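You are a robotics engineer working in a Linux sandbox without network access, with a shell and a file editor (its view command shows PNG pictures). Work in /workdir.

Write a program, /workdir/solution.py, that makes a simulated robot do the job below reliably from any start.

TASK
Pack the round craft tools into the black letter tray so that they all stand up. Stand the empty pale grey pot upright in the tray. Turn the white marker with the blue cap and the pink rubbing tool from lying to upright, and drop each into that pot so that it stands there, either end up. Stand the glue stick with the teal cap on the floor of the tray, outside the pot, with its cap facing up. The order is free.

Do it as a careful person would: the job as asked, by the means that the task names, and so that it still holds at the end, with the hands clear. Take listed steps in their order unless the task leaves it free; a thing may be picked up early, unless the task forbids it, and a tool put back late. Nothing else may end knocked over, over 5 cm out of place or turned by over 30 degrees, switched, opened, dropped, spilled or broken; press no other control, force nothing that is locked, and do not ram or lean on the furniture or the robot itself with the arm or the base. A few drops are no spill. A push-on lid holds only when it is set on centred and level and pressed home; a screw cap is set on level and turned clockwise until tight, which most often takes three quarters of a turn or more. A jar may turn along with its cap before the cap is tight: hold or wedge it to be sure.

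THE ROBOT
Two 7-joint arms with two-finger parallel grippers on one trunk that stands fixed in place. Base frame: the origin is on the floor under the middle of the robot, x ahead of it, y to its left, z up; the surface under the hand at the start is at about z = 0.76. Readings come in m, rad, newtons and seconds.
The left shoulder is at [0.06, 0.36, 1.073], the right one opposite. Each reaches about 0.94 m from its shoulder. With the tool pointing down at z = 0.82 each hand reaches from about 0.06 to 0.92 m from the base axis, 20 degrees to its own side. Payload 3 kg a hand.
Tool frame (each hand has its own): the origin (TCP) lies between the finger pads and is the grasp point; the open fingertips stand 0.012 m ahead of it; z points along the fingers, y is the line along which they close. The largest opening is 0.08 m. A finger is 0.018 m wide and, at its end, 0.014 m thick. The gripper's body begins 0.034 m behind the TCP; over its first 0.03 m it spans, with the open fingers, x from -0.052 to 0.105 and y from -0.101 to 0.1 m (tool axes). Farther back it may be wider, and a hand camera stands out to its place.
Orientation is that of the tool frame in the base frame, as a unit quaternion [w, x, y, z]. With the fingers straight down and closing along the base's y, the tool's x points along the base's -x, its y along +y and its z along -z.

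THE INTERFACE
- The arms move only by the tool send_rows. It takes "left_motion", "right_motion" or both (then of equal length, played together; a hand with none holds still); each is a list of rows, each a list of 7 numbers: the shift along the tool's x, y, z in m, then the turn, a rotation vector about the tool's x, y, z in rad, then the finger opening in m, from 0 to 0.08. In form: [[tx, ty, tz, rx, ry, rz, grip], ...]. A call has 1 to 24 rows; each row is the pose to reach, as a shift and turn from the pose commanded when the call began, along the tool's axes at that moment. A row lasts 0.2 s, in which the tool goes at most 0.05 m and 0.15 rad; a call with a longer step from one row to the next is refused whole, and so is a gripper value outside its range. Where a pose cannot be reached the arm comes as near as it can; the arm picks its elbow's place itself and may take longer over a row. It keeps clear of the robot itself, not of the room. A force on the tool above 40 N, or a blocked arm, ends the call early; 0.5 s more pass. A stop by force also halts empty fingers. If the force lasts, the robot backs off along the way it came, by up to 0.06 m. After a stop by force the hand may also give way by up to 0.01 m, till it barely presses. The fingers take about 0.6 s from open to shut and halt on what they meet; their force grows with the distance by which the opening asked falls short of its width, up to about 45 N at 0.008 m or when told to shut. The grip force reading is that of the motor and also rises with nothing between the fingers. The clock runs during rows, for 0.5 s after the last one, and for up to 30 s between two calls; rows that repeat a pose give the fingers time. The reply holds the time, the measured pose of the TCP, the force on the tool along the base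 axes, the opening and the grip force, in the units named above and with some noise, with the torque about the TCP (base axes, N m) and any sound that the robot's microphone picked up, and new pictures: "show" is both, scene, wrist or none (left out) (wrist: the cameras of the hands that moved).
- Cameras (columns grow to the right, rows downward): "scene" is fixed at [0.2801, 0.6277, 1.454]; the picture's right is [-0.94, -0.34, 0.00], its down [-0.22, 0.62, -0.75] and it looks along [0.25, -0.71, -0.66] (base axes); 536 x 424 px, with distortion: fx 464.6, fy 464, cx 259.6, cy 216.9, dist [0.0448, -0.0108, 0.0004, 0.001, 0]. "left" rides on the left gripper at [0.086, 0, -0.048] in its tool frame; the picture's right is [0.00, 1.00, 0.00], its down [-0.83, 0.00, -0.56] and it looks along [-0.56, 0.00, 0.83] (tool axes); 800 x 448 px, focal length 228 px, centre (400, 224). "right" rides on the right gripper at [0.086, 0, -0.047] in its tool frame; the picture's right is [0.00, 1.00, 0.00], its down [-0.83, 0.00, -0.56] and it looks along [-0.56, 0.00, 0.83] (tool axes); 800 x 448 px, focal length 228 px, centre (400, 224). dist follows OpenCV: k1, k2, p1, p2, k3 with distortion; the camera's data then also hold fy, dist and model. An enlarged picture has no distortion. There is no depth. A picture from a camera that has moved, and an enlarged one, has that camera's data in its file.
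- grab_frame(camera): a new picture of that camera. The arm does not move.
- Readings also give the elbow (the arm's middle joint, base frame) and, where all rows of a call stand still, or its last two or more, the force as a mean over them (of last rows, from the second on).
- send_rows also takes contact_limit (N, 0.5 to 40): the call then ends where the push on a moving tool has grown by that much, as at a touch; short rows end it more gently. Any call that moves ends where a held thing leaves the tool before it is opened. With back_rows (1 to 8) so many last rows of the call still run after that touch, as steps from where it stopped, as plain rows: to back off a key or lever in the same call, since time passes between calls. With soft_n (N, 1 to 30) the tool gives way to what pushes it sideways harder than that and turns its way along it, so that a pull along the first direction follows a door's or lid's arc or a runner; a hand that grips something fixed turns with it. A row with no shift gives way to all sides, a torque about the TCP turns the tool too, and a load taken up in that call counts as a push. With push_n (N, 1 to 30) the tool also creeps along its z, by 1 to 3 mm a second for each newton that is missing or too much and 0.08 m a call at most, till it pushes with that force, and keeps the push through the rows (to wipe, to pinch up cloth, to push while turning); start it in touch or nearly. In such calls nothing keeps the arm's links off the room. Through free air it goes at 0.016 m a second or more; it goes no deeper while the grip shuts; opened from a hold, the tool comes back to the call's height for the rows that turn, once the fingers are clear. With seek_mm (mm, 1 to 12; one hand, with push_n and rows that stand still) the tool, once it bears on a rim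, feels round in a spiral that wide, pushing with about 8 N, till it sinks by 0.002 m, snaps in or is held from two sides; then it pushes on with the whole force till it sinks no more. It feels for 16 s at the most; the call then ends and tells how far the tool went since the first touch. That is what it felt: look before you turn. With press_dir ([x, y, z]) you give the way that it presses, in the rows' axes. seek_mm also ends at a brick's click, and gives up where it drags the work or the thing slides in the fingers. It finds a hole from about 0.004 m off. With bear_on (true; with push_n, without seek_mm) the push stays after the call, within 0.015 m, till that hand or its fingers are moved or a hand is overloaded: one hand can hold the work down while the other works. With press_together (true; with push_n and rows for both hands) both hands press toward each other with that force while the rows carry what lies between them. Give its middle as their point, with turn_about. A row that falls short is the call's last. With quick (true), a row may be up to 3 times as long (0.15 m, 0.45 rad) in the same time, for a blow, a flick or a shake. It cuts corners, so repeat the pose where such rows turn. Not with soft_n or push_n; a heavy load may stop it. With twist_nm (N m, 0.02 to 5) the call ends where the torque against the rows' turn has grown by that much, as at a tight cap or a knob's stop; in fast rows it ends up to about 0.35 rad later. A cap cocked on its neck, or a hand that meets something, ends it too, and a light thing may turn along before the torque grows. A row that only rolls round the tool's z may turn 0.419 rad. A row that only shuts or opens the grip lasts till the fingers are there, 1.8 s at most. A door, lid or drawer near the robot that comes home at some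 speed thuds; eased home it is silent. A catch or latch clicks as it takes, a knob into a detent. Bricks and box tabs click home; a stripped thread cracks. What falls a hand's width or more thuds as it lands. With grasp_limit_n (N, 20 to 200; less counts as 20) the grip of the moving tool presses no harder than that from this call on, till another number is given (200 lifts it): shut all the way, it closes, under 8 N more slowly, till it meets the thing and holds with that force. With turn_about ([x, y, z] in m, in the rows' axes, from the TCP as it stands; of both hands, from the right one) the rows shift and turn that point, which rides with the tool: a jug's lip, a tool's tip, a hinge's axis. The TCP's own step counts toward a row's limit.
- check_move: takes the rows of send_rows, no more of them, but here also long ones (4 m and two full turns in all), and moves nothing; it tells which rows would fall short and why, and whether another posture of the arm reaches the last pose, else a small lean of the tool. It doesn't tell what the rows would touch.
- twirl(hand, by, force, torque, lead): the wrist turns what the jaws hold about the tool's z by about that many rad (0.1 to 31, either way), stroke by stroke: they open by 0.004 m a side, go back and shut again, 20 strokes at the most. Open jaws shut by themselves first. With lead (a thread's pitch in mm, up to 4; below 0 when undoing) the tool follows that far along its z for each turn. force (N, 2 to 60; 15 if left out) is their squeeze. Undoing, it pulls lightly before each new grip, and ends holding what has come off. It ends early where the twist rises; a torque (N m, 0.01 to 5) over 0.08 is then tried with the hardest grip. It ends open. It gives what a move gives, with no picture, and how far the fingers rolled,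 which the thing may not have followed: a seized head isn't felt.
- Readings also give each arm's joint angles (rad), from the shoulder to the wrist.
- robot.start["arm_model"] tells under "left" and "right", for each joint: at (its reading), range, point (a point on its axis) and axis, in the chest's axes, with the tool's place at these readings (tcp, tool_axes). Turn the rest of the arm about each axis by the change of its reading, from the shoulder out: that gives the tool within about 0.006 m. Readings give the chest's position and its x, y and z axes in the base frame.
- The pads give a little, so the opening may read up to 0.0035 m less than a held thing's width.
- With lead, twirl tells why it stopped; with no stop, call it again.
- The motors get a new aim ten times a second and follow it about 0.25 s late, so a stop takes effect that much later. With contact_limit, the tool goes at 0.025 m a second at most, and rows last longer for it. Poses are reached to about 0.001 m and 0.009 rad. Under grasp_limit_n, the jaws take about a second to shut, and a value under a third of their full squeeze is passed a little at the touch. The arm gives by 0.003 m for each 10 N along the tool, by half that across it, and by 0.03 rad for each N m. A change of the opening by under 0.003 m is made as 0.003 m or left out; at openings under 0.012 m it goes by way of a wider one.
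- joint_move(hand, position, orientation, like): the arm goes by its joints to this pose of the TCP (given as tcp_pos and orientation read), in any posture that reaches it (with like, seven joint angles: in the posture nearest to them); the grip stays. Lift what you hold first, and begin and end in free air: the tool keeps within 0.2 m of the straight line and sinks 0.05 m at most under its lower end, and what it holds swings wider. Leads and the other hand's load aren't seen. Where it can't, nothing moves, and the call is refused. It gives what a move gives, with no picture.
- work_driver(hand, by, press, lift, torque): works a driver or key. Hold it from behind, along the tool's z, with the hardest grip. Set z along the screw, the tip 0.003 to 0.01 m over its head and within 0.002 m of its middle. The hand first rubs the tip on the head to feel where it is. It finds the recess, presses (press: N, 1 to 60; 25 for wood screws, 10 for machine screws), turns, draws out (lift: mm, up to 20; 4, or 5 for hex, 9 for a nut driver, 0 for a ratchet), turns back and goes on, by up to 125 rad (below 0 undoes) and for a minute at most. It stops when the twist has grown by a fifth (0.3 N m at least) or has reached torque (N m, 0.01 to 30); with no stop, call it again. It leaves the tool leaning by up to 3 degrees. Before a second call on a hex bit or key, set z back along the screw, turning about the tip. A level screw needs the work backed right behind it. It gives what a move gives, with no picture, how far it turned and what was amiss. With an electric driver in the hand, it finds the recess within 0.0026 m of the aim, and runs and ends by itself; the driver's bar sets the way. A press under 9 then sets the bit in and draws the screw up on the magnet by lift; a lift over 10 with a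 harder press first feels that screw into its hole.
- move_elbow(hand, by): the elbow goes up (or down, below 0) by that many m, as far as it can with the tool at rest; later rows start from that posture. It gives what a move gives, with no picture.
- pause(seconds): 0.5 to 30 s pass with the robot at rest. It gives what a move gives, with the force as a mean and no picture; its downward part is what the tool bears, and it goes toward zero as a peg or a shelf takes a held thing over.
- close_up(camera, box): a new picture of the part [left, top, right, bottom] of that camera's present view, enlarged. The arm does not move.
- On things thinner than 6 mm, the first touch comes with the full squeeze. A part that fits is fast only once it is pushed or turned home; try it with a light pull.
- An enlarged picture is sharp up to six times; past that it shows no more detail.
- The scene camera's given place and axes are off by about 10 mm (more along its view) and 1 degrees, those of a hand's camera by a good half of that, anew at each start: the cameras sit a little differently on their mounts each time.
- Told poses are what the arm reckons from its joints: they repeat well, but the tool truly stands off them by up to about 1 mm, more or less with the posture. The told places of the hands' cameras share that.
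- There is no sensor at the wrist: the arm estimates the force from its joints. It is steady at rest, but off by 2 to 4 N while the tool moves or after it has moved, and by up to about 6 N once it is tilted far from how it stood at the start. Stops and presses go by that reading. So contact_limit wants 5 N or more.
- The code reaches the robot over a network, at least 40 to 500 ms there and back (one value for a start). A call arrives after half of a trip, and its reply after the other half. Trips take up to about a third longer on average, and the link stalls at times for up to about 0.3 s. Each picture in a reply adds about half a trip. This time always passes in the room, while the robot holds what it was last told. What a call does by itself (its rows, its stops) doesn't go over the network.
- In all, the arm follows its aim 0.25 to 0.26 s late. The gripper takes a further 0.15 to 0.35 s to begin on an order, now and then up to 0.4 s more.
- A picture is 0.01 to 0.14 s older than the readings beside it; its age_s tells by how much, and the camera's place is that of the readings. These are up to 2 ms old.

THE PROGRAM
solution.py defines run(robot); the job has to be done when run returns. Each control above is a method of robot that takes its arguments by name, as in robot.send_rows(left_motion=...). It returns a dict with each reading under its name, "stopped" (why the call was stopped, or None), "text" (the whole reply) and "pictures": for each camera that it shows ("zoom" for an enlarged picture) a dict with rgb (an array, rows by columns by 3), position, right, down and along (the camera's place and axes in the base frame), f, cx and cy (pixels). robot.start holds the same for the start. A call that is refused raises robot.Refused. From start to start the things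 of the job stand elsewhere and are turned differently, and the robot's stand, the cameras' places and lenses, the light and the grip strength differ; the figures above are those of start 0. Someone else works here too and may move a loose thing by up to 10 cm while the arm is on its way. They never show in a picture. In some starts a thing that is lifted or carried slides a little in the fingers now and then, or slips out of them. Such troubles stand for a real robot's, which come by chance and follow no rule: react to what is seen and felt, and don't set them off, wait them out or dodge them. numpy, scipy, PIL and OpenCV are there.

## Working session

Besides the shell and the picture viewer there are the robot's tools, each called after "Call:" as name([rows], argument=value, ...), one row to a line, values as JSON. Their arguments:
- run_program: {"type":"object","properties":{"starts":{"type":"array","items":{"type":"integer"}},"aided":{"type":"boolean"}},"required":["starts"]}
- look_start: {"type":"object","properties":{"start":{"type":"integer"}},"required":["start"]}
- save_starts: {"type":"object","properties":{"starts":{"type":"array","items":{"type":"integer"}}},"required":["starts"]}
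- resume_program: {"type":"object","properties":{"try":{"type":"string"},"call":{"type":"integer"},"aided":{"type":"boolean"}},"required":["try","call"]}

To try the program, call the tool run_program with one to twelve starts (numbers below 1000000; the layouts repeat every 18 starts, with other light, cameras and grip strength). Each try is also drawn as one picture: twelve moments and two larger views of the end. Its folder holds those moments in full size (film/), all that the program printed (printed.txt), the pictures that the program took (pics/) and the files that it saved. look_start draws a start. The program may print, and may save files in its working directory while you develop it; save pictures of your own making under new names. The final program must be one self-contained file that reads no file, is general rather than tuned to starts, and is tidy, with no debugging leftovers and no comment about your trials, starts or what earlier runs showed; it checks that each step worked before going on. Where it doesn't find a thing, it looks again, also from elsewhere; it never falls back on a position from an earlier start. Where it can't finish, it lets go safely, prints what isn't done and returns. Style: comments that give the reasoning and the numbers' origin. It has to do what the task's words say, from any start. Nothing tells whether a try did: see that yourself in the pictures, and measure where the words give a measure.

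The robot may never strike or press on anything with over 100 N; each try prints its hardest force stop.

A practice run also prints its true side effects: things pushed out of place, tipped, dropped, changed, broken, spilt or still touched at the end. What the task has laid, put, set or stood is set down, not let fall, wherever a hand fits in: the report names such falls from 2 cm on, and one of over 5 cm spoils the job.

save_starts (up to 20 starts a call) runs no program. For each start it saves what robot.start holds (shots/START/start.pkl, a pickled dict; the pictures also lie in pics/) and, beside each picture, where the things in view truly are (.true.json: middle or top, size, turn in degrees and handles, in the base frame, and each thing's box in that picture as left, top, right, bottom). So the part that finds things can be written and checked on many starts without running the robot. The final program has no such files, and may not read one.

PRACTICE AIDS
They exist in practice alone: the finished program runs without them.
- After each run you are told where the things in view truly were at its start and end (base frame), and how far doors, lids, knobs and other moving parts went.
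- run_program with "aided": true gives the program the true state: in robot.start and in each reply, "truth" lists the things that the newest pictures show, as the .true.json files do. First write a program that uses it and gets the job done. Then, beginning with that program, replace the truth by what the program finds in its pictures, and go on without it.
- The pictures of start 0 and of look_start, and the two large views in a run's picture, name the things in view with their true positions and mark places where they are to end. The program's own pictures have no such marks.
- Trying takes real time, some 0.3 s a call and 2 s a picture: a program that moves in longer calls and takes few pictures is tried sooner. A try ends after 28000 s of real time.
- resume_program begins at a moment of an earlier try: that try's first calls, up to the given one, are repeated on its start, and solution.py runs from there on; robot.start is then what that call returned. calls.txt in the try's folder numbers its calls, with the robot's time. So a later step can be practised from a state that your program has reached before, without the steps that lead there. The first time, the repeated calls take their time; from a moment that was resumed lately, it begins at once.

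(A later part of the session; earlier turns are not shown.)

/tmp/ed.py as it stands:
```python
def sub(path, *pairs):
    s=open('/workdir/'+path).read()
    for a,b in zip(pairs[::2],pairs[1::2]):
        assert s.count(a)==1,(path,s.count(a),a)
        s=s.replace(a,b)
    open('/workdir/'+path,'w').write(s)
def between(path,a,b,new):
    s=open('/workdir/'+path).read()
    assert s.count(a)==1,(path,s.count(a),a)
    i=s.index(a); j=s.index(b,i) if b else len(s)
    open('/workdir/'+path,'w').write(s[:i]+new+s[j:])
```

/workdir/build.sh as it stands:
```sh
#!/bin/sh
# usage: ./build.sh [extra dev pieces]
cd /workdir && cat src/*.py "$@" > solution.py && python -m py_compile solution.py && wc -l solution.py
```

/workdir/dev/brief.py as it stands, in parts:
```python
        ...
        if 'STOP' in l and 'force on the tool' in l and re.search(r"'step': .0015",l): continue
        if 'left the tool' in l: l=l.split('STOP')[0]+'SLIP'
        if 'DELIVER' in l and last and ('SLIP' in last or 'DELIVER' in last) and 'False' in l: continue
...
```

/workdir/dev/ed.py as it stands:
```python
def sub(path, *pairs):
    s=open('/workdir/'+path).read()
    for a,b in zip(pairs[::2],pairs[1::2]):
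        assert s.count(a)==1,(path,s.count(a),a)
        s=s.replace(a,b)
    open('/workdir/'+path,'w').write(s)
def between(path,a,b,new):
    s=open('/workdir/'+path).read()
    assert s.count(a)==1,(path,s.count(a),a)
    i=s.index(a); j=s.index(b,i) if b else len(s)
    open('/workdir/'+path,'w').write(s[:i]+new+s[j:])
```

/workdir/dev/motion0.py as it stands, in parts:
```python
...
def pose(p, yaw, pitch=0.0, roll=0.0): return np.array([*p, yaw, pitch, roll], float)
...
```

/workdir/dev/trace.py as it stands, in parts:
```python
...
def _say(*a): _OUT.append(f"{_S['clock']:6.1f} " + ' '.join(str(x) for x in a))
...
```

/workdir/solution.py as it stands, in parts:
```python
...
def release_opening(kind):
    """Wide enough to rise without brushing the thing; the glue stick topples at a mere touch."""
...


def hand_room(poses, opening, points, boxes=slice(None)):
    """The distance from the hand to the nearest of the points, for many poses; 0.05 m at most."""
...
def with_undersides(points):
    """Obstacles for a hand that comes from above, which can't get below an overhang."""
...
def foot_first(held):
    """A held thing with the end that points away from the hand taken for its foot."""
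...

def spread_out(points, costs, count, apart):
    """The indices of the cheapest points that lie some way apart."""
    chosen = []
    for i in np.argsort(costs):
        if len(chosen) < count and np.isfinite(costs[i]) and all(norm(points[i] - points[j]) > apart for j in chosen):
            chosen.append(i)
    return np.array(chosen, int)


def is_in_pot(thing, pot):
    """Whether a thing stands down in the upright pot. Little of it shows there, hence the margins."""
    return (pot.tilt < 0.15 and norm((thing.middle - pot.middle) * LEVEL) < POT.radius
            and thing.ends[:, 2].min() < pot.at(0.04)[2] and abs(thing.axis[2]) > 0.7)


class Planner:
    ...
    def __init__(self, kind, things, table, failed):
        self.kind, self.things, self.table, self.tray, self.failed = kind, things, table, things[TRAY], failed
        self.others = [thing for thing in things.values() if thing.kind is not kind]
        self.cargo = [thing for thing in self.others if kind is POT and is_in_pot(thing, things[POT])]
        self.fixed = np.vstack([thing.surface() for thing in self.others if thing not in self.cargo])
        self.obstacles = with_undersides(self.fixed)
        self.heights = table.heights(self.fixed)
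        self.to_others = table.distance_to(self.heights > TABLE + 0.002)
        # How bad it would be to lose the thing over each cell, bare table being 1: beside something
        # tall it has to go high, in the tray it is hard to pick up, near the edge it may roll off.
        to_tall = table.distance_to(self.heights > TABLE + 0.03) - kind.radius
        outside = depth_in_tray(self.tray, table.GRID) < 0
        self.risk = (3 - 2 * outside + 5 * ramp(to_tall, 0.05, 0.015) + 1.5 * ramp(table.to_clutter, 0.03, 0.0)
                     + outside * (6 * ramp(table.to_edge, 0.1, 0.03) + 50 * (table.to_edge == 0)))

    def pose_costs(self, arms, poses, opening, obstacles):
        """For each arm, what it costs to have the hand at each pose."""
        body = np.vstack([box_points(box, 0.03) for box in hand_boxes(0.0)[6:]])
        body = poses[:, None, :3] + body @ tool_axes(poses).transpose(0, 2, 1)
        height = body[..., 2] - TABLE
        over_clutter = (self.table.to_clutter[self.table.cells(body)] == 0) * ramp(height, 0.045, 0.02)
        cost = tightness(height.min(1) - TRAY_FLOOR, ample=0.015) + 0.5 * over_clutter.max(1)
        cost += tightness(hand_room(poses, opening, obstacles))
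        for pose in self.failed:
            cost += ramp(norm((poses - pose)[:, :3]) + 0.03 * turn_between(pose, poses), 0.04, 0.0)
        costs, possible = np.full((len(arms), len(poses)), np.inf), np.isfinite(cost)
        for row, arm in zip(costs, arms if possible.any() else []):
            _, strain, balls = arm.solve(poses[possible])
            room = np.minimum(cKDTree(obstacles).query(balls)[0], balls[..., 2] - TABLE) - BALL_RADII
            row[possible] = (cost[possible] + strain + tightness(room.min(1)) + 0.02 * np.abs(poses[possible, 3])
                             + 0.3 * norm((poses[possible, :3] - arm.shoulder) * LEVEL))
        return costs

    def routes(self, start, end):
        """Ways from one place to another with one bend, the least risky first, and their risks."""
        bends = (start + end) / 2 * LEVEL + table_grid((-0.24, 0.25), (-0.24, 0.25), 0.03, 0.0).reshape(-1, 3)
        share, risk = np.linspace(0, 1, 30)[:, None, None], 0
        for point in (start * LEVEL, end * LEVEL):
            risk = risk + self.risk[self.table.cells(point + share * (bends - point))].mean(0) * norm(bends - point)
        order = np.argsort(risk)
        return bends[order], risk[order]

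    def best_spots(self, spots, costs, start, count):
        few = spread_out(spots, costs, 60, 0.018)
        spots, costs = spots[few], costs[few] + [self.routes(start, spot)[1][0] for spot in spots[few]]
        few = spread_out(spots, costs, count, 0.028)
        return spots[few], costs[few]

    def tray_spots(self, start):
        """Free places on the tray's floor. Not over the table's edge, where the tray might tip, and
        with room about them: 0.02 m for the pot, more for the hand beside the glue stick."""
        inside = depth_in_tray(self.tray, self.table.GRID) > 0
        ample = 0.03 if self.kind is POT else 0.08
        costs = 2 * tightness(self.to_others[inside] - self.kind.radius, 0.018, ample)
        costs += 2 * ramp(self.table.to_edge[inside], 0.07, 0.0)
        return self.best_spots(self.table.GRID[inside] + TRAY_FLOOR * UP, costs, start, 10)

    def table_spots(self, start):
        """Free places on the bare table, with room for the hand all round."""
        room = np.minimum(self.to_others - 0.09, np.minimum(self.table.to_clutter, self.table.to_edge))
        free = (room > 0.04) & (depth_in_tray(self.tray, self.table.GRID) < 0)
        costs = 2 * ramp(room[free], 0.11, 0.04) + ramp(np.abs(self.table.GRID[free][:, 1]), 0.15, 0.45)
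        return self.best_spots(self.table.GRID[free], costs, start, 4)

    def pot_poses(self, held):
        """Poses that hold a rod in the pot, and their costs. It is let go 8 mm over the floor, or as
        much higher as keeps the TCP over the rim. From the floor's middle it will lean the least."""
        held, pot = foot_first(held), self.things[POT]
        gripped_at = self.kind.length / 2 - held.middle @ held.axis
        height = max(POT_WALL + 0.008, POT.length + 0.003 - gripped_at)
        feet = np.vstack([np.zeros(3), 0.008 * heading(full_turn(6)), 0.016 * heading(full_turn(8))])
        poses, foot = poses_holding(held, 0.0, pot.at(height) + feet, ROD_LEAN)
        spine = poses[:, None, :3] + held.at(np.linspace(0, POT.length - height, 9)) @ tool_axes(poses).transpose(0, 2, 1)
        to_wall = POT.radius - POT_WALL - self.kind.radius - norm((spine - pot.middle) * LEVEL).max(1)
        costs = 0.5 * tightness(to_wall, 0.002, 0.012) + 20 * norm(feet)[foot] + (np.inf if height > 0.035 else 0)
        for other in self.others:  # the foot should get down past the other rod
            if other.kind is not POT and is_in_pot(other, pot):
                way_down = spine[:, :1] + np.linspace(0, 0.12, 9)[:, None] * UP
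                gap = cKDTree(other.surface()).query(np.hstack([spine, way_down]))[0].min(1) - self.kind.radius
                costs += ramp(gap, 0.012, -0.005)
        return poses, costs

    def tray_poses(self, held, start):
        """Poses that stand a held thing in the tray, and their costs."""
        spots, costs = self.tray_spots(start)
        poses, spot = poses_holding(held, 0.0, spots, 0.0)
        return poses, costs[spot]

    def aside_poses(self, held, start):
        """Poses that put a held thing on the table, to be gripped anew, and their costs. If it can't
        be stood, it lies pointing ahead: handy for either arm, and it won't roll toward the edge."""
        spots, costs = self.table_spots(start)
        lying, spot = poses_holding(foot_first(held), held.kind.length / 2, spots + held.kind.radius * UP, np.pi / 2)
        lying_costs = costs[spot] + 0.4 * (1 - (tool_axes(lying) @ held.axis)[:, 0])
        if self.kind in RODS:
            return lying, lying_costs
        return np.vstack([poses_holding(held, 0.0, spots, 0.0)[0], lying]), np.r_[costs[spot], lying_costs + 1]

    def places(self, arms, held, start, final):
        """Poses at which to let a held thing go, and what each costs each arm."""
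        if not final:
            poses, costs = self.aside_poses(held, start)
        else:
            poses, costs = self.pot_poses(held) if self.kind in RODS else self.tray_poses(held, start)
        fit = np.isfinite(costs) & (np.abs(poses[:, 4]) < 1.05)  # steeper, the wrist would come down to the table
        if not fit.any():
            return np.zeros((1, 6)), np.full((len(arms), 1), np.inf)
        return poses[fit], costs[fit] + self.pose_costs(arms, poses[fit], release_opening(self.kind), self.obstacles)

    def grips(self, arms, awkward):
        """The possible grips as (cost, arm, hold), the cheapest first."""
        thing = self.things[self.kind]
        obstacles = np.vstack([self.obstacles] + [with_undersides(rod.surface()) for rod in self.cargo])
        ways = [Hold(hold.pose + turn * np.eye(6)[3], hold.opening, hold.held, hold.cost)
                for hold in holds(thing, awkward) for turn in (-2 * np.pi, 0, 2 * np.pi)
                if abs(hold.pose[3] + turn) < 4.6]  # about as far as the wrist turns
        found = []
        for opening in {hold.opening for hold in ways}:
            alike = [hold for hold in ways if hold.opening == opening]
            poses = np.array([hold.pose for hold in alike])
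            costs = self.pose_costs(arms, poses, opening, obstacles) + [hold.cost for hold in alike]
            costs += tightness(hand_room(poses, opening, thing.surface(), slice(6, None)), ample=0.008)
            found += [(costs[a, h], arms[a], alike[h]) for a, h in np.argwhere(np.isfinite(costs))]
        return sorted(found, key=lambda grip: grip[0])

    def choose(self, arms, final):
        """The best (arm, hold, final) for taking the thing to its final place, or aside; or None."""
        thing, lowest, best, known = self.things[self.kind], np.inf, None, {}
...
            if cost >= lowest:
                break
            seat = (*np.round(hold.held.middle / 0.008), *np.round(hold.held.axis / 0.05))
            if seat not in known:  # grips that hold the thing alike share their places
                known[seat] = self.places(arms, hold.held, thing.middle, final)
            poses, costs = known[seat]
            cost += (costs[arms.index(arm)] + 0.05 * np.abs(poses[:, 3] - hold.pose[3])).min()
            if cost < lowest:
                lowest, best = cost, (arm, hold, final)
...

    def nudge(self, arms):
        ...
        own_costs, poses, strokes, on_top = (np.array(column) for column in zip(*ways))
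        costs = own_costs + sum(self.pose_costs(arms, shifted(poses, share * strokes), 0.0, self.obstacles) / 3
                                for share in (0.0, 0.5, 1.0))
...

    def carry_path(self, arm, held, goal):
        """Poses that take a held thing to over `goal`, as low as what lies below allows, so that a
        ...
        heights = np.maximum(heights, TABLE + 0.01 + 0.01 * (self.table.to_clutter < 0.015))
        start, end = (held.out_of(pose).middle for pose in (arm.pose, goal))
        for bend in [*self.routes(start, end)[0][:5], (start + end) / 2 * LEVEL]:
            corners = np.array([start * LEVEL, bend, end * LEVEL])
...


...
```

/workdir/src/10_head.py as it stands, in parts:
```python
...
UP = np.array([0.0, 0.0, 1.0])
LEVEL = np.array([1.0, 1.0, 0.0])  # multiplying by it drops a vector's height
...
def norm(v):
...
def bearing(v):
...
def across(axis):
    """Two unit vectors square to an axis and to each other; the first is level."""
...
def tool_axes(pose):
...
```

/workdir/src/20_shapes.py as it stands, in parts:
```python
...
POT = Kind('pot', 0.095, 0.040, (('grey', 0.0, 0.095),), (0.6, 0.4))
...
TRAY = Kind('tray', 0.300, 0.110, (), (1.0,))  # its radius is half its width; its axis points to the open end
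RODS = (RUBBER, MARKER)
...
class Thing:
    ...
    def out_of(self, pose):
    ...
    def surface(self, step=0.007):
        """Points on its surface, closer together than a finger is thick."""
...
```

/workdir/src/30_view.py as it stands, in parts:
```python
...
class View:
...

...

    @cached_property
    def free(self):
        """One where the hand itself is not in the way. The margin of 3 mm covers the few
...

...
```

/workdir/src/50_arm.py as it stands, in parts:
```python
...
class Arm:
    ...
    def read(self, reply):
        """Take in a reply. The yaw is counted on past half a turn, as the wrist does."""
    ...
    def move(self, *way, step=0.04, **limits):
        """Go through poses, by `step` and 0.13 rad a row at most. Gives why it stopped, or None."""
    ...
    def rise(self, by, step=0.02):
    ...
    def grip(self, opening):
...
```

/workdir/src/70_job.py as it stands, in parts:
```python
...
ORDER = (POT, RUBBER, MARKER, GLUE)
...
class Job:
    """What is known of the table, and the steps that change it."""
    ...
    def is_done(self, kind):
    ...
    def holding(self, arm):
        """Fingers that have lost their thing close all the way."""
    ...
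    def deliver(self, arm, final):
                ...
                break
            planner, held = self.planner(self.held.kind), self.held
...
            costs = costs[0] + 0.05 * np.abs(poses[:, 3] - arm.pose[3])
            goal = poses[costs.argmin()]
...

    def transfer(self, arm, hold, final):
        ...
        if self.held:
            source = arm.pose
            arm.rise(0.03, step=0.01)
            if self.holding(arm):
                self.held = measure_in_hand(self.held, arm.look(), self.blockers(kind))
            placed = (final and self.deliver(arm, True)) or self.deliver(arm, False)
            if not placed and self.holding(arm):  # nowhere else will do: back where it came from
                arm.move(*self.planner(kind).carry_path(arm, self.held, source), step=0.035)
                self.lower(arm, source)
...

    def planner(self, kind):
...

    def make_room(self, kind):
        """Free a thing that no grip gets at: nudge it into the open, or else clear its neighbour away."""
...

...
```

```bash
cd /workdir && python - <<'E'
exec(open('dev/ed.py').read())
P='src/60_plan.py'
between(P,"def spread_out","def is_in_pot",'''def spread_out(points, costs, count, apart):
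    """The indices of the cheapest points that lie some way apart."""
    chosen = []
    while len(chosen) < count and np.isfinite(costs).any():
        chosen.append(costs.argmin())
        costs = np.where(norm(points - points[chosen[-1]]) > apart, costs, np.inf)
    return np.array(chosen, int)


''')
sub(P,"""        self.cargo = [thing for thing in self.others if kind is POT and is_in_pot(thing, things[POT])]
""","","for thing in self.others if thing not in self.cargo])","for thing in self.others])",
"self.kind, self.things, self.table, self.tray, self.failed = kind, things, table, things[TRAY], failed",
"self.kind, self.table, self.failed = kind, table, failed\n        self.thing, self.tray, self.pot = things[kind], things[TRAY], things.get(POT)",
"def best_spots(self, spots, costs, start, count):","def best_spots(self, spots, costs, count):",
"self.routes(start, spot)[1][0]","self.routes(spot)[1][0]",
"""    def routes(self, start, end):
        \"\"\"Ways from one place to another with one bend, the least risky first, and their risks.\"\"\"
""","""    def routes(self, end):
        \"\"\"The bends of two-legged ways to a place, the least risky first, and their risks.\"\"\"
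        start = self.thing.middle
""",
"    def tray_spots(self, start):","    @cached_property\n    def tray_spots(self):",
"costs, start, 10)","costs, 10)","costs, start, 4)","costs, 4)",
"    def table_spots(self, start):","    @cached_property\n    def table_spots(self):",
"held, pot = foot_first(held), self.things[POT]","held, pot = foot_first(held), self.pot",
"def tray_poses(self, held, start):","def tray_poses(self, held):","self.tray_spots(start)","self.tray_spots",
"def aside_poses(self, held, start):","def aside_poses(self, held):","self.table_spots(start)","self.table_spots",
"def places(self, arms, held, start, final):","def places(self, arms, held, final):","self.aside_poses(held, start)","self.aside_poses(held)","self.tray_poses(held, start)","self.tray_poses(held)",
"""        thing = self.things[self.kind]
        obstacles = np.vstack([self.obstacles] + [with_undersides(rod.surface()) for rod in self.cargo])
""","","self.pose_costs(arms, poses, opening, obstacles) +","self.pose_costs(arms, poses, opening) +",
"opening, thing.surface(), slice","opening, self.thing.surface(), slice",
"thing, lowest, best, known = self.things[self.kind], np.inf, None, {}","lowest, best, known = np.inf, None, {}",
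"self.places(arms, hold.held, thing.middle, final)","self.places(arms, hold.held, final)",
"def pose_costs(self, arms, poses, opening, obstacles):","def pose_costs(self, arms, poses, opening):",
"hand_room(poses, opening, obstacles))","hand_room(poses, opening, self.obstacles))",
"cKDTree(obstacles).query(balls)","cKDTree(self.fixed).query(balls)",
"release_opening(self.kind), self.obstacles)","release_opening(self.kind))",
"strokes), 0.0, self.obstacles)","strokes), 0.0)",
"thing, kind = self.things[self.kind], self.kind","thing, kind = self.thing, self.kind",
"        start, end = (held.out_of(pose).middle for pose in (arm.pose, goal))\n","        start, end = self.thing.middle, held.out_of(goal).middle\n",
"self.routes(start, end)[0][:5]","self.routes(end)[0][:5]")
J='src/70_job.py'
sub(J,"""            planner, held = self.planner(self.held.kind), self.held
            poses, costs = planner.places([arm], held, held.out_of(arm.pose).middle, final)
""","""            planner, held = self.carrier(arm), self.held
            poses, costs = planner.places([arm], held, final)
""","arm.move(*self.planner(kind).carry_path(","arm.move(*self.carrier(arm).carry_path(",
"""            source = arm.pose
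""","""            source = arm.pose
            for rod in RODS:  # what stands in the pot goes along with it, and is found again afterwards
                if kind is POT and self.is_done(rod):
                    self.last_seen[rod] = self.things.pop(rod).middle
""",
"""    def make_room(self""",'''    def carrier(self, arm):
        """A planner for the held thing, from where the hand now has it."""
        self.things[self.held.kind] = self.held.out_of(arm.pose)
        return self.planner(self.held.kind)

    def make_room(self''')
E
cat > dev/drop.py <<'E'


# ---- development: deliberate drops over the tray
_dl = Job.deliver
def _deliver(self, arm, final):
    if not hasattr(self, '_drops'):
        self._rng = np.random.default_rng(int(abs(self.robot.start['pictures']['scene']['position'][0]) * 1e5))
        self._drops = set(self._rng.choice(4, 2, replace=False, p=DROP_P))
    if self.held is None or not self.holding(arm) or ORDER.index(self.held.kind) not in self._drops or not final:
        return _dl(self, arm, final)
    k, g, tray = self.held.kind, self._rng, self.things[TRAY]
    for _ in range(300):
        u, v = g.uniform(-.1, .1), g.choice([-1, 1]) * g.uniform(.04, .095)
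        p = tray.middle + u * tray.axis + v * across(tray.axis)[0]
        goal = arm.pose.copy()
        if k in RODS: goal[3] = bearing(tray.axis) + g.integers(-1, 2) * np.pi + g.normal() * .25
        else: goal[4] = g.choice([-.6, .6]); goal[3] = g.uniform(-1.5, 1.5)
        goal[:3] = p + (.075 if k in RODS else .125) * UP - tool_axes(goal) @ self.held.middle
        if (k is POT or norm((p - self.things[POT].middle) * LEVEL) > .1) and np.isfinite(self.carrier(arm).pose_costs([arm], goal[None], .04)).all(): break
    if arm.move(*self.carrier(arm).carry_path(arm, self.held, goal), step=.035): return False
    self._drops.discard(ORDER.index(k))
    arm.move(goal, step=.02); arm.grip(.04); arm.rise(.06); arm.grip(0.0); _say('DROPPED', k.name)
    return False
Job.deliver = _deliver
DROP_P = [.25, .25, .25, .25]
E
./build.sh dev/trace.py dev/drop.py; time python dev/rescue_test.py 8 1
```

```text
1554 solution.pyTraceback (most recent call last):
  File "/workdir/dev/rescue_test.py", line 19, in <module>
    P=Planner(POT,T0,m,[]); pot=Thing(POT,P.tray_spots(T0[POT].middle)[0][0]+UP*.0475,UP)
                                          ~~~~~~~~~~~~^^^^^^^^^^^^^^^^
TypeError: 'tuple' object is not callable

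real	0m0.709s
user	0m0.747s
sys	0m0.076s
```

```bash
cd /workdir && sed -i 's/P.tray_spots(T0\[POT\].middle)/P.tray_spots/' dev/rescue_test.py; time python dev/rescue_test.py 12 1
```

```text
Traceback (most recent call last):
  File "/workdir/dev/rescue_test.py", line 36, in <module>
    if 'P' not in seq and P.choose(arms,True): seq+='F'; break
                          ~~~~~~~~^^^^^^^^^^^
  File "src/60_plan.py", line 264, in choose
    for cost, arm, hold in self.grips(arms, awkward=not final):
                           ~~~~~~~~~~^^^^^^^^^^^^^^^^^^^^^^^^^
  File "src/60_plan.py", line 250, in grips
    for hold in holds(thing, awkward) for turn in (-2 * np.pi, 0, 2 * np.pi)
                      ^^^^^
NameError: name 'thing' is not defined. Did you mean: 'self.thing'?

real	0m0.781s
user	0m0.732s
sys	0m0.103s
```

```bash
cd /workdir && sed -i 's/for hold in holds(thing, awkward)/for hold in holds(self.thing, awkward)/' src/60_plan.py; ./build.sh; python -m pyflakes solution.py 2>&1 | head; ./build.sh dev/trace.py dev/drop.py; time python dev/rescue_test.py 12 1
```

```text
1468 solution.py
python3.13: No module named pyflakes
1554 solution.py
rubbing tool end PX [-0.14 -0.04  1.57] -> [-0.14 -0.04] [ 0.53 -0.49  0.77] 4
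rubbing tool free PX [-0.08 -0.08  0.07] -> [-0.08 -0.08] [ 0.37 -0.4   0.77] 4
rub e:Ax1 e:PXx1 f:Ax2 f:PAx2 f:PXx1 s:PrrnAx5
mar e:PAx1 f:Ax7 f:PAx1 f:rrPAx1 s:PrrnAx1 s:rrrrPnAx1
glu e:Ax3 e:PrrrAx1 f:Ax4 f:PAx1 f:PrAx1 s:PrrnAx1 s:rrrAx1
pot e:Ax2 f:Ax6 s:Ax4
real	3m30.715s
user	3m19.576s
sys	0m0.372s
```

Call:
run_program(starts=[19,21,22,23,24,26], aided=true)

```text
start 19: the program ran to its end; ended at 524 s after 302 calls; force stops 0; side effects: none; picture: runs/007_start19/film.png
truly, at the start (base frame, m): brush pot middle [0.547, -0.004, 0.807], turned -162.0 degrees; tray top [0.462, -0.496, 0.764], turned -13.0 degrees; marker pen middle [0.456, 0.202, 0.769], turned -38.0 degrees; burnisher middle [0.769, 0.078, 0.772], turned -140.0 degrees; glue stick middle [0.416, 0.067, 0.808], turned 47.0 degrees; letter tray middle [0.462, -0.496, 0.792], turned -13.0 degrees; white backing board middle [0.733, 0.268, 0.761], turned -77.0 degrees; spent backing paper middle [0.762, 0.234, 0.763], its own corners [[0.734, 0.248, 0.763], [0.732, 0.222, 0.763], [0.79, 0.224, 0.763], [0.792, 0.24, 0.763]], 100% lying open; glue gun switch middle [0.685, -0.44, 0.792], slid to 0.0 (shut 0.0, open 0.008); olive sprig transfer middle [0.79, 0.113, 0.767], its own corners [[0.79, 0.126, 0.767], [0.754, 0.097, 0.767], [0.823, 0.111, 0.767], [0.828, 0.13, 0.767]], 100% lying open; printout middle [0.801, 0.304, 0.763], its own corners [[0.741, 0.379, 0.763], [0.744, 0.227, 0.763], [0.86, 0.229, 0.763], [0.857, 0.381, 0.761]], 100% lying open
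truly, at the end (base frame, m): brush pot middle [0.49, -0.536, 0.811], turned -119.0 degrees; tray top [0.463, -0.496, 0.764], turned -12.0 degrees; marker pen middle [0.51, -0.539, 0.835], turned 2.0 degrees; burnisher middle [0.47, -0.53, 0.826], turned 147.0 degrees; glue stick middle [0.494, -0.43, 0.812], turned 17.0 degrees; letter tray middle [0.463, -0.496, 0.792], turned -12.0 degrees; old wood plaque middle [0.7, 0.665, 0.766], turned -94.0 degrees
truly, parts that move: glue gun switch slides from 0 (shut) to 8 (open) mm: 0 at the start, 0 to 0 on the way, 0 at the end; glue gun trigger slides from 0 (shut) to 12 (open) mm: -0 at the start, -0 to -0 on the way, -0 at the end; loaded glue stick slides from 0 (shut) to 50 (open) mm: 0 at the start, 0 to 0 on the way, 0 at the end
All four things stand in the tray.
tries [2, 1, 5, 1] cpu 82

start 21: the program ran to its end; ended at 1305 s after 804 calls; force stops 0; side effects: glue stick tipped; glue stick was dropped, not set down; glue stick was let fall 8 cm into its place; picture: runs/007_start21/film.png
truly, at the start (base frame, m): brush pot middle [0.465, 0.043, 0.807], turned 100.0 degrees; tray top [0.445, -0.373, 0.764], turned -165.0 degrees; marker pen middle [0.431, 0.364, 0.769], turned 50.0 degrees; burnisher middle [0.769, 0.078, 0.772], turned -140.0 degrees; glue stick middle [0.381, 0.12, 0.808], turned 152.0 degrees; letter tray middle [0.445, -0.373, 0.792], turned -165.0 degrees
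truly, at the end (base frame, m): brush pot middle [0.456, -0.34, 0.811], turned 174.0 degrees; tray top [0.445, -0.373, 0.764], turned -165.0 degrees; marker pen middle [0.451, -0.342, 0.835], turned -141.0 degrees; burnisher middle [0.442, -0.352, 0.826], turned -156.0 degrees; glue stick middle [0.516, -0.476, 0.777], turned -93.0 degrees; old wood plaque middle [0.7, 0.665, 0.766], turned -94.0 degrees
truly, parts that move: glue gun switch slides from 0 (shut) to 8 (open) mm: 0 at the start, 0 to 0 on the way, 0 at the end; glue gun trigger slides from 0 (shut) to 12 (open) mm: -0 at the start, -0 to -0 on the way, -0 at the end; loaded glue stick slides from 0 (shut) to 50 (open) mm: 0 at the start, 0 to 0 on the way, 0 at the end
Not standing in place: rubbing tool, glue stick.
tries [2, 24, 2, 20] cpu 303

start 22: the program ran to its end; ended at 2445 s after 1585 calls; force stops 0; side effects: glue stick tipped; glue stick was dropped, not set down; glue stick was let fall 10 cm into its place; picture: runs/007_start22/film.png
truly, at the start (base frame, m): brush pot middle [0.536, 0.164, 0.807], turned 92.0 degrees; tray top [0.496, -0.41, 0.764], turned 17.0 degrees; marker pen middle [0.575, 0.277, 0.769], turned 132.0 degrees; burnisher middle [0.819, 0.028, 0.772], turned -140.0 degrees; glue stick middle [0.498, -0.045, 0.808], turned -81.0 degrees; white backing board middle [0.783, 0.218, 0.761], turned -77.0 degrees; letter tray middle [0.496, -0.41, 0.792], turned 17.0 degrees; spent backing paper middle [0.812, 0.184, 0.763], its own corners [[0.784, 0.198, 0.763], [0.782, 0.172, 0.763], [0.84, 0.175, 0.763], [0.842, 0.191, 0.763]], 100% lying open; bare wood plaque middle [0.76, 0.42, 0.766], turned -87.0 degrees; printout middle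 [0.851, 0.254, 0.763], its own corners [[0.791, 0.329, 0.763], [0.794, 0.177, 0.763], [0.91, 0.179, 0.763], [0.907, 0.331, 0.761]], 100% lying open; small leaf transfer middle [0.832, -0.244, 0.76], its own corners [[0.796, -0.238, 0.76], [0.819, -0.255, 0.76], [0.846, -0.254, 0.76], [0.868, -0.236, 0.76]], 100% lying open
truly, at the end (base frame, m): brush pot middle [0.467, -0.345, 0.811], turned 85.0 degrees; tray top [0.496, -0.41, 0.764], turned 17.0 degrees; marker pen middle [0.544, -0.319, 0.772], turned -87.0 degrees; burnisher middle [0.819, 0.031, 0.772], turned -138.0 degrees; glue stick middle [0.417, -0.433, 0.776], turned 29.0 degrees; letter tray middle [0.496, -0.41, 0.792], turned 17.0 degrees
truly, parts that move: glue gun trigger slides from 0 (shut) to 12 (open) mm: -0 at the start, -0 to -0 on the way, -0 at the end; glue gun switch slides from 0 (shut) to 8 (open) mm: 0 at the start, 0 to 0 on the way, 0 at the end; loaded glue stick slides from 0 (shut) to 50 (open) mm: 0 at the start, 0 to 0 on the way, 0 at the end
solution.py:460: RuntimeWarning: invalid value encountered in divide
  weight = norm(steps) / norm(steps).sum(1, keepdims=True) * sample(view.free, middles)
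Not standing in place: rubbing tool, marker, glue stick.
tries [2, 20, 20, 20] cpu 365

start 23: the program ran to its end; ended at 1206 s after 747 calls; force stops 0; side effects: glue stick was dropped, not set down; glue stick was let fall 8 cm into its place; picture: runs/007_start23/film.png
truly, at the start (base frame, m): brush pot middle [0.589, 0.035, 0.807], turned -164.0 degrees; tray top [0.456, -0.209, 0.764], turned 92.0 degrees; marker pen middle [0.392, 0.038, 0.769], turned -113.0 degrees; burnisher middle [0.769, 0.078, 0.772], turned -140.0 degrees; glue stick middle [0.505, 0.017, 0.808], turned -97.0 degrees; white backing board middle [0.733, 0.268, 0.761], turned -77.0 degrees; spent backing paper middle [0.762, 0.234, 0.763], its own corners [[0.734, 0.248, 0.763], [0.732, 0.222, 0.763], [0.79, 0.224, 0.763], [0.792, 0.24, 0.763]], 100% lying open; printout middle [0.801, 0.304, 0.763], its own corners [[0.741, 0.379, 0.763], [0.744, 0.227, 0.763], [0.86, 0.229, 0.763], [0.857, 0.381, 0.761]], 100% lying open; olive sprig transfer middle [0.79, 0.113, 0.767], its own corners [[0.79, 0.126, 0.767], [0.754, 0.097, 0.767], [0.823, 0.111, 0.767], [0.828, 0.13, 0.767]], 100% lying open; lid middle [0.91, 0.4, 0.839], turned -100.0 degrees; bare wood plaque middle [0.71, 0.47, 0.766], turned -87.0 degrees; glue gun switch middle [0.685, -0.44, 0.792], slid to 0.0 (shut 0.0, open 0.008); chalk paint pot middle [0.91, 0.4, 0.801], turned -100.0 degrees; glue gun trigger middle [0.72, -0.408, 0.775], slid to -0.0 (shut 0.0, open 0.012); hot glue gun middle [0.72, -0.405, 0.775], turned -90.0 degrees; paint brush middle [0.815, 0.47, 0.767], turned 88.0 degrees
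truly, at the end (base frame, m): brush pot middle [0.537, -0.212, 0.811], turned -151.0 degrees; tray top [0.459, -0.223, 0.764], turned 97.0 degrees; marker pen middle [0.545, -0.194, 0.835], turned -118.0 degrees; burnisher middle [0.455, -0.291, 0.769], turned -146.0 degrees; glue stick middle [0.42, -0.195, 0.812], turned -170.0 degrees
truly, parts that move: glue gun switch slides from 0 (shut) to 8 (open) mm: 0 at the start, 0 to 0 on the way, 0 at the end; glue gun trigger slides from 0 (shut) to 12 (open) mm: -0 at the start, -0 to -0 on the way, -0 at the end; loaded glue stick slides from 0 (shut) to 50 (open) mm: 0 at the start, 0 to 0 on the way, 0 at the end
solution.py:460: RuntimeWarning: invalid value encountered in divide
  weight = norm(steps) / norm(steps).sum(1, keepdims=True) * sample(view.free, middles)
Not standing in place: rubbing tool.
tries [4, 20, 1, 4] cpu 160

start 24: the program ran to its end; ended at 1465 s after 757 calls; force stops 1, the hardest at 40 N; side effects: none; picture: runs/007_start24/film.png
truly, at the start (base frame, m): brush pot middle [0.485, 0.033, 0.807], turned -106.0 degrees; tray top [0.415, -0.327, 0.764], turned 149.0 degrees; marker pen middle [0.432, 0.294, 0.769], turned -64.0 degrees; burnisher middle [0.719, 0.128, 0.772], turned -140.0 degrees; glue stick middle [0.307, 0.055, 0.808], turned -90.0 degrees; white backing board middle [0.683, 0.318, 0.761], turned -77.0 degrees; spent backing paper middle [0.712, 0.284, 0.763], its own corners [[0.684, 0.298, 0.763], [0.682, 0.272, 0.763], [0.74, 0.274, 0.763], [0.742, 0.29, 0.763]], 100% lying open; glue gun switch middle [0.635, -0.39, 0.792], slid to 0.0 (shut 0.0, open 0.008); olive sprig transfer middle [0.74, 0.163, 0.767], its own corners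 [[0.74, 0.176, 0.767], [0.704, 0.147, 0.767], [0.774, 0.161, 0.767], [0.778, 0.18, 0.767]], 100% lying open; glue gun trigger middle [0.67, -0.358, 0.775], slid to -0.0 (shut 0.0, open 0.012); hot glue gun middle [0.67, -0.355, 0.775], turned -90.0 degrees; small leaf transfer middle [0.732, -0.144, 0.76], its own corners [[0.696, -0.139, 0.76], [0.719, -0.155, 0.76], [0.746, -0.154, 0.76], [0.768, -0.136, 0.76]], 100% lying open; silicone glue mat middle [0.675, -0.37, 0.761], turned -88.0 degrees; loaded glue stick middle [0.635, -0.423, 0.776], slid to 0.0 (shut 0.0, open 0.05); framed sign middle [0.75, 0.05, 0.767], turned -90.0 degrees; printout middle [0.751, 0.354, 0.763], its own corners [[0.691, 0.429, 0.763], [0.694, 0.277, 0.763], [0.81, 0.279, 0.763], [0.807, 0.431, 0.761]], 100% lying open
truly, at the end (base frame, m): brush pot middle [0.447, -0.265, 0.811], turned -102.0 degrees; tray top [0.395, -0.311, 0.764], turned 141.0 degrees; marker pen middle [0.453, -0.248, 0.834], turned 109.0 degrees; burnisher middle [0.44, -0.245, 0.823], turned 108.0 degrees; glue stick middle [0.361, -0.355, 0.812], turned -83.0 degrees
truly, parts that move: glue gun switch slides from 0 (shut) to 8 (open) mm: 0 at the start, 0 to 0 on the way, 0 at the end; glue gun trigger slides from 0 (shut) to 12 (open) mm: -0 at the start, -0 to -0 on the way, -0 at the end; loaded glue stick slides from 0 (shut) to 50 (open) mm: 0 at the start, 0 to 0 on the way, 0 at the end
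solution.py:460: RuntimeWarning: invalid value encountered in divide
  weight = norm(steps) / norm(steps).sum(1, keepdims=True) * sample(view.free, middles)
All four things stand in the tray.
tries [2, 7, 14, 2] cpu 164

start 26: the program ran to its end; ended at 2513 s after 1291 calls; force stops 0; side effects: glue stick tipped; glue stick was let fall 3 cm into its place; picture: runs/007_start26/film.png
truly, at the start (base frame, m): brush pot middle [0.569, 0.142, 0.807], turned 8.0 degrees; tray top [0.474, -0.325, 0.764], turned 103.0 degrees; marker pen middle [0.513, 0.295, 0.769], turned -114.0 degrees; burnisher middle [0.769, 0.078, 0.772], turned -140.0 degrees; glue stick middle [0.412, -0.142, 0.808], turned 21.0 degrees; letter tray middle [0.474, -0.325, 0.792], turned 103.0 degrees
truly, at the end (base frame, m): brush pot middle [0.535, 0.014, 0.807], turned -43.0 degrees; tray top [0.476, -0.373, 0.764], turned 113.0 degrees; marker pen middle [0.555, 0.019, 0.832], turned 17.0 degrees; burnisher middle [0.533, 0.017, 0.815], turned -114.0 degrees; glue stick middle [0.473, -0.444, 0.777], turned 112.0 degrees; old wood plaque middle [0.7, 0.665, 0.766], turned -94.0 degrees
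truly, parts that move: glue gun trigger slides from 0 (shut) to 12 (open) mm: -0 at the start, -0 to -0 on the way, -0 at the end; loaded glue stick slides from 0 (shut) to 50 (open) mm: 0 at the start, 0 to 0 on the way, 0 at the end; glue gun switch slides from 0 (shut) to 8 (open) mm: 0 at the start, 0 to 0 on the way, 0 at the end
solution.py:460: RuntimeWarning: invalid value encountered in divide
  weight = norm(steps) / norm(steps).sum(1, keepdims=True) * sample(view.free, middles)
Not standing in place: pot, rubbing tool, marker, glue stick.
tries [25, 1, 8, 20] cpu 300
```

```bash
cd /workdir && python dev/brief.py runs/007_start22 | cut -c1-150 | head -42
```

```text
== runs/007_start22
 34.2 #9 search tra [.501 -.411 .76] tilt 90 yaw -74 sc .58 ERR [5 -1] tilt 0 z [.76, .825] seen False
 34.2 CHOOSE pot ('right', ([.537, .126, .841, -. , . , .]), .03, .0)
 100.1 CHOOSE rubbing tool ('left', ([.8 , .019, .781, -2.467, .564, .]), .034, .05)
 124.4 STOP fell short short by [.255 .334 -.134 -1.948 1.317 -.003] {'step': .035} [2.6, -1.1, -.7] [.614, 1.433, -.024, .447, -.564, 1.295, -1.431]
 124.4 DELIVER final False
 125.7 STOP fell short short by [.064 -.041 .005 -2.997 -.081 -.005] {'step': .035} [3.3, -.2, -.4] [.628, 1.47, -.073, .396, -.513, 1.304, -1.447]
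 125.7 DELIVER aside False
 144.8 STOP fell short short by [-.225 -.348 .043 -.204 -.159 .002] {} [-.8, -.4, .6] [.141, 1.07, .222, .426, -.216, 2.157, -.049]
 144.8 swing stop fell short [.944 .111 .969 .478 .663 .]
 146.0 STOP fell short short by [-.068 -.343 .042 -.194 .328 .006] {} [-1.3, -1.5, -.4] [.15, 1.052, .216, .464, -.201, 2.126, -.04]
 147.1 STOP fell short short by [-.067 -.334 .04 -.195 .314 .001] {} [-1.9, -.3, .6] [.162, 1.052, .218, .466, -.201, 2.112, -.024]
 147.1 swing stop fell short [.788 .118 .999 .478 .165 .]
 148.2 STOP fell short short by [-.17 -.172 .045 -.197 .259 .001] {} [-2.0, -.3, .3] [.162, 1.03, .204, .51, -.185, 2.093, -.023]
 149.3 STOP fell short short by [-.168 -.171 .038 -.189 .253 .002] {} [-1.4, -.3, .8] [.168, 1.042, .201, .487, -.185, 2.094, -.03]
 149.3 swing stop fell short [.89 -.043 .994 .478 .222 .]
 150.4 STOP fell short short by [-.154 -.274 .052 -.189 .127 .002] {} [-.7, -.3, .5] [.18, 1.025, .159, .517, -.15, 2.08, -.033]
 151.6 STOP fell short short by [-.153 -.273 .036 -.191 .123 .001] {} [-1.9, -1.1, 1.2] [.227, 1.012, .017, .538, -.04, 2.063, -.059]
 151.6 swing stop fell short [.875 .063 .985 .478 .35 .]
 151.6 #26 search None seen None
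 171.9 STOP fell short short by [-.028 -.224 .003 1.88 .033 .001] {} [2.5, .4, -.8] [.531, 1.215, -.216, .414, -.309, 1.358, -1.843]
 171.9 swing stop fell short [.867 .166 .977 .477 .5 .]
 172.8 STOP fell short short by [.042 -.076 -.006 1.868 .496 .] {} [2.3, .9, -.9] [.532, 1.218, -.216, .407, -.309, 1.367, -1.834]
 173.8 STOP fell short short by [.041 -.076 -.006 1.86 .496 -.] {} [2.1, 1.2, -.7] [.538, 1.199, -.22, .443, -.311, 1.356, -1.82]
 173.8 swing stop fell short [.797 .018 1.009 .477 .036 .]
 174.7 STOP fell short short by [-.12 -.057 .027 1.86 .018 -.] {} [2.0, 1.1, -.7] [.538, 1.199, -.22, .443, -.311, 1.356, -1.822]
 175.6 STOP fell short short by [-.12 -.057 .003 1.86 .018 -.] {} [2.2, 1.1, -.8] [.538, 1.199, -.22, .443, -.311, 1.356, -1.822]
 175.6 swing stop fell short [.958 -.002 .976 .477 .514 .]
 176.6 STOP fell short short by [-.038 -.119 .017 1.853 .176 -.001] {} [1.5, .9, -.6] [.534, 1.211, -.218, .419, -.304, 1.37, -1.82]
 177.4 STOP fell short short by [-.039 -.119 .002 1.846 .178 -.004] {} [1.6, 1.2, -.7] [.539, 1.201, -.222, .438, -.304, 1.365, -1.808]
 177.4 swing stop fell short [.875 .061 .985 .477 .35 .]
 177.4 #35 track tra [.5 -.417 .76] tilt 90 yaw -72 sc .48 ERR [4 -7] tilt 0 z [.76, .825]
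 177.4 FIND rubbing tool True
 177.4 CHOOSE rubbing tool ('left', ([.801, .017, .78 , -2.436, .559, -.]), .034, .05)
 202.6 STOP fell short short by [.256 .334 -.135 -1.949 1.305 -.003] {'step': .035} [2.6, -.5, -1.2] [.614, 1.438, -.033, .438, -.545, 1.297, -1.44]
 202.6 DELIVER final False
 204.0 STOP fell short short by [.064 -.041 .007 -2.989 -.093 -.002] {'step': .035} [1.3, -1.7, -.1] [.623, 1.426, -.065, .466, -.513, 1.281, -1.429]
 204.0 DELIVER aside False
 224.3 STOP fell short short by [-.102 -.217 .026 -.12 -.008 -.002] {} [-.5, -2.0, 1.8] [.333, 1.127, .387, .384, -.312, 1.96, .126]
 224.3 swing stop fell short [.816 .155 .988 .478 .315 .]
 225.3 STOP fell short short by [-.127 -.033 .02 -.118 .207 -.002] {} [-.2, -.8, .9] [.328, 1.117, .387, .407, -.311, 1.948, .127]
 226.3 STOP fell short short by [-.125 -.032 .019 -.108 .201 .003] {} [.1, -.8, .8] [.335, 1.126, .37, .391, -.298, 1.943, .113]Traceback (most recent call last):
  File "/workdir/dev/brief.py", line 19, in <module>
    last=l; print(l[:170])
            ~~~~~^^^^^^^^^
BrokenPipeError: [Errno 32] Broken pipe
```

```bash
cd /workdir && sed -i "s/        if 'left the tool' in l/        if 'swing stop' in l and last and 'STOP' in last: continue\n        if 'fell short' in l and last and 'fell short' in last: continue\n        if 'left the tool' in l/" dev/brief.py; python dev/brief.py runs/007_start22 2>/dev/null| cut -c1-150 | grep -A24 "DROPPED marker"; python dev/brief.py runs/007_start19 | cut -c1-150 | grep -A14 "DROPPED marker"
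```

```text
1065.2 DROPPED marker
1065.2 DELIVER aside False
1084.2 CHOOSE marker None
1084.2 ASIDE marker 1.0 s None
1084.2 NUDGE marker ('right', ([.421, -.388, .797, 3.397, . , .]), ([.015, .004, .]), np.True_)
1092.1 grip .0 None
1103.6 #192 track mar [.418 -.38 .774] tilt 90 yaw -73 sc .24 ERR [1 1 1] tilt 0 z [.764, .782]
1119.0 CHOOSE marker None
1119.0 ASIDE marker 1.0 s None
1119.0 NUDGE marker ('right', ([.418, -.389, .797, 3.395, . , .]), ([.021, .006, .]), np.True_)
1126.1 grip .0 None
1137.6 #198 track mar [.419 -.38 .774] tilt 90 yaw -74 sc .25 ERR [2 1 1] tilt 0 z [.764, .782]
1154.0 CHOOSE marker None
1154.0 ASIDE marker .9 s None
1154.0 NUDGE marker ('right', ([.418, -.389, .797, 3.392, . , .]), ([.021, .005, .]), np.True_)
1160.2 grip .0 None
1171.7 #204 track mar [.419 -.38 .774] tilt 90 yaw -74 sc .27 ERR [2 1 1] tilt 0 z [.764, .782]
1187.5 CHOOSE marker None
1187.5 ASIDE marker .9 s None
1187.5 NUDGE marker ('right', ([.418, -.388, .797, 3.394, . , .]), ([.021, .006, .]), np.True_)
1195.4 grip .0 None
1206.8 #210 track mar [.411 -.383 .774] tilt 89 yaw -63 sc .21 ERR [-6 -2 1] tilt 0 z [.764, .782]
1223.2 CHOOSE marker None
1223.2 ASIDE marker .9 s None
1223.2 NUDGE marker ('right', ([.418, -.389, .797, 3.394, . , .]), ([.021, .005, .]), np.True_)
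 326.4 DROPPED marker
 326.4 DELIVER aside False
 337.7 CHOOSE marker None
 337.7 ASIDE marker 2.0 s ('right', ([.41 , -.613, .789, -1.543, .284, -.182]), .042, .66)
 368.3 #63 inhand d [2. -. 4.] .09 mar [.507 -.15 .795] tilt 85 yaw -0 sc .38 ERR [-2 0 -4] tilt 25 z [.786, .812]
 375.5 DELIVER aside True
 391.9 #68 track tra [.484 -.483 .76] tilt 90 yaw -97 sc .06 ERR [21 13] tilt 0 z [.76, .825]
 391.9 CHOOSE marker ('right', ([.557, -.148, .773, -.006, .645, -.]), .042, .05)
 447.9 CHOOSE glue stick ('right', ([.416, .066, .841, -.524, . , .]), .048, .0)
```

```bash
cd /workdir && sed -i "s/        if 'left the tool' in l/        if re.search(r'(CHOOSE|ASIDE).*None|grip .0 None|DELIVER aside False|track tra.*sc .[0-2]',l): continue\n        if 'left the tool' in l/" dev/brief.py; python dev/brief.py runs/007_start21 2>/dev/null| cut -c1-150 | sed -n '3,22p'; echo ...; python dev/brief.py runs/007_start21 2>/dev/null| cut -c1-150 | grep -A16 "DROPPED glue"
```

```text
 82.7 DROPPED pot
 98.6 CHOOSE pot ('right', ([.499, -.369, .846, .873, . , .]), .03, .0)
 117.9 target [. . .] [.38] [.46]
 136.7 CHOOSE rubbing tool ('left', ([.749, .068, .781, -2.452, .579, -.]), .034, .05)
 168.2 target [. . .] [.37] [.74]
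 193.1 CHOOSE marker ('left', ([.459, .4 , .774, .856, .639, -.]), .042, .05)
 209.1 #37 track mar [.429 .375 .768] tilt 90 yaw 47 sc .01 ERR [29 -44 -2] tilt 54 z [.756, .784]
 209.1 PICK FAILED
 218.9 CHOOSE marker ('left', ([.428, .455, .773, .879, .644, .]), .042, .05)
 252.6 #46 inhand d [. . .] .0 mar [.46 -.339 .947] tilt 10 yaw -136 sc .29 ERR [0 -2 -1] tilt 84 z [.879, 1.017]
 252.6 target [. . .] [.39] [.65]
 276.1 #50 search rub [.444 -.363 .821] tilt 14 yaw -178 sc .29 ERR [2 -11 -5] tilt 106 z [.767, .886] seen 3
 289.2 #54 search rub [.452 -.358 .824] tilt 28 yaw -165 sc .32 ERR [10 -6 -2] tilt 106 z [.767, .886] seen 2
 302.2 #58 search rub [.453 -.359 .822] tilt 155 yaw 21 sc .34 ERR [11 -7 -4] tilt 106 z [.767, .886] seen 2
 321.3 #63 search rub [.44 -.37 .822] tilt 164 yaw -43 sc .44 ERR [-2 -18 -4] tilt 106 z [.767, .886] seen 1
 332.4 #67 search rub [.451 -.371 .824] tilt 27 yaw 152 sc .32 ERR [9 -19 -2] tilt 106 z [.767, .886] seen 2
 357.1 #72 search None seen None
 357.1 FIND rubbing tool False
 369.9 #76 search rub [.427 -.359 .822] tilt 170 yaw 135 sc .32 ERR [-15 -7 -4] tilt 106 z [.767, .886] seen 1
 383.2 #80 search rub [.438 -.359 .822] tilt 11 yaw -147 sc .39 ERR [-4 -7 -4] tilt 106 z [.767, .886] seen 3
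...
 453.4 DROPPED glue stick
 463.7 NUDGE glue stick ('right', ([.521, -.483, .803, 1.544, . , .]), ([.001, .028, .]), np.True_)
 481.4 #98 track glu [.516 -.477 .776] tilt 89 yaw -6 sc .19 ERR [0 -1 -1] tilt 90 z [.761, .792]
 495.2 NUDGE glue stick ('right', ([.521, -.484, .806, 1.523, . , .]), ([.001, .028, .]), np.True_)
 511.6 #104 track glu [.517 -.48 .78] tilt 89 yaw -5 sc .20 ERR [1 -4 3] tilt 90 z [.761, .792]
 523.8 NUDGE glue stick ('right', ([.521, -.483, .806, 1.525, . , .]), ([.001, .028, .]), np.True_)
 541.2 #110 track glu [.515 -.479 .78] tilt 85 yaw -7 sc .20 ERR [-1 -3 3] tilt 90 z [.761, .792]
 553.5 NUDGE glue stick ('right', ([.521, -.483, .805, 1.539, . , .]), ([.001, .028, .]), np.True_)
 571.3 #116 track glu [.517 -.479 .779] tilt 92 yaw -1 sc .18 ERR [1 -3 2] tilt 90 z [.761, .792]
 584.0 NUDGE glue stick ('right', ([.521, -.484, .805, 1.526, . , .]), ([.001, .028, .]), np.True_)
 600.5 #122 track glu [.515 -.478 .779] tilt 85 yaw -9 sc .19 ERR [-1 -2 2] tilt 90 z [.761, .792]
 615.0 NUDGE glue stick ('right', ([.521, -.484, .807, 1.511, . , .]), ([.002, .028, .]), np.True_)
 632.9 #128 track glu [.517 -.481 .78] tilt 88 yaw -6 sc .20 ERR [1 -5 3] tilt 90 z [.761, .792]
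 645.5 NUDGE glue stick ('right', ([.521, -.484, .805, 1.526, . , .]), ([.001, .028, .]), np.True_)
 661.8 #134 track glu [.517 -.48 .779] tilt 86 yaw -8 sc .19 ERR [1 -4 2] tilt 90 z [.761, .792]
 675.2 NUDGE glue stick ('right', ([.521, -.484, .805, 1.526, . , .]), ([.001, .028, .]), np.True_)
 693.3 #140 track glu [.514 -.479 .779] tilt 86 yaw -8 sc .20 ERR [-2 -3 2] tilt 90 z [.761, .792]
```

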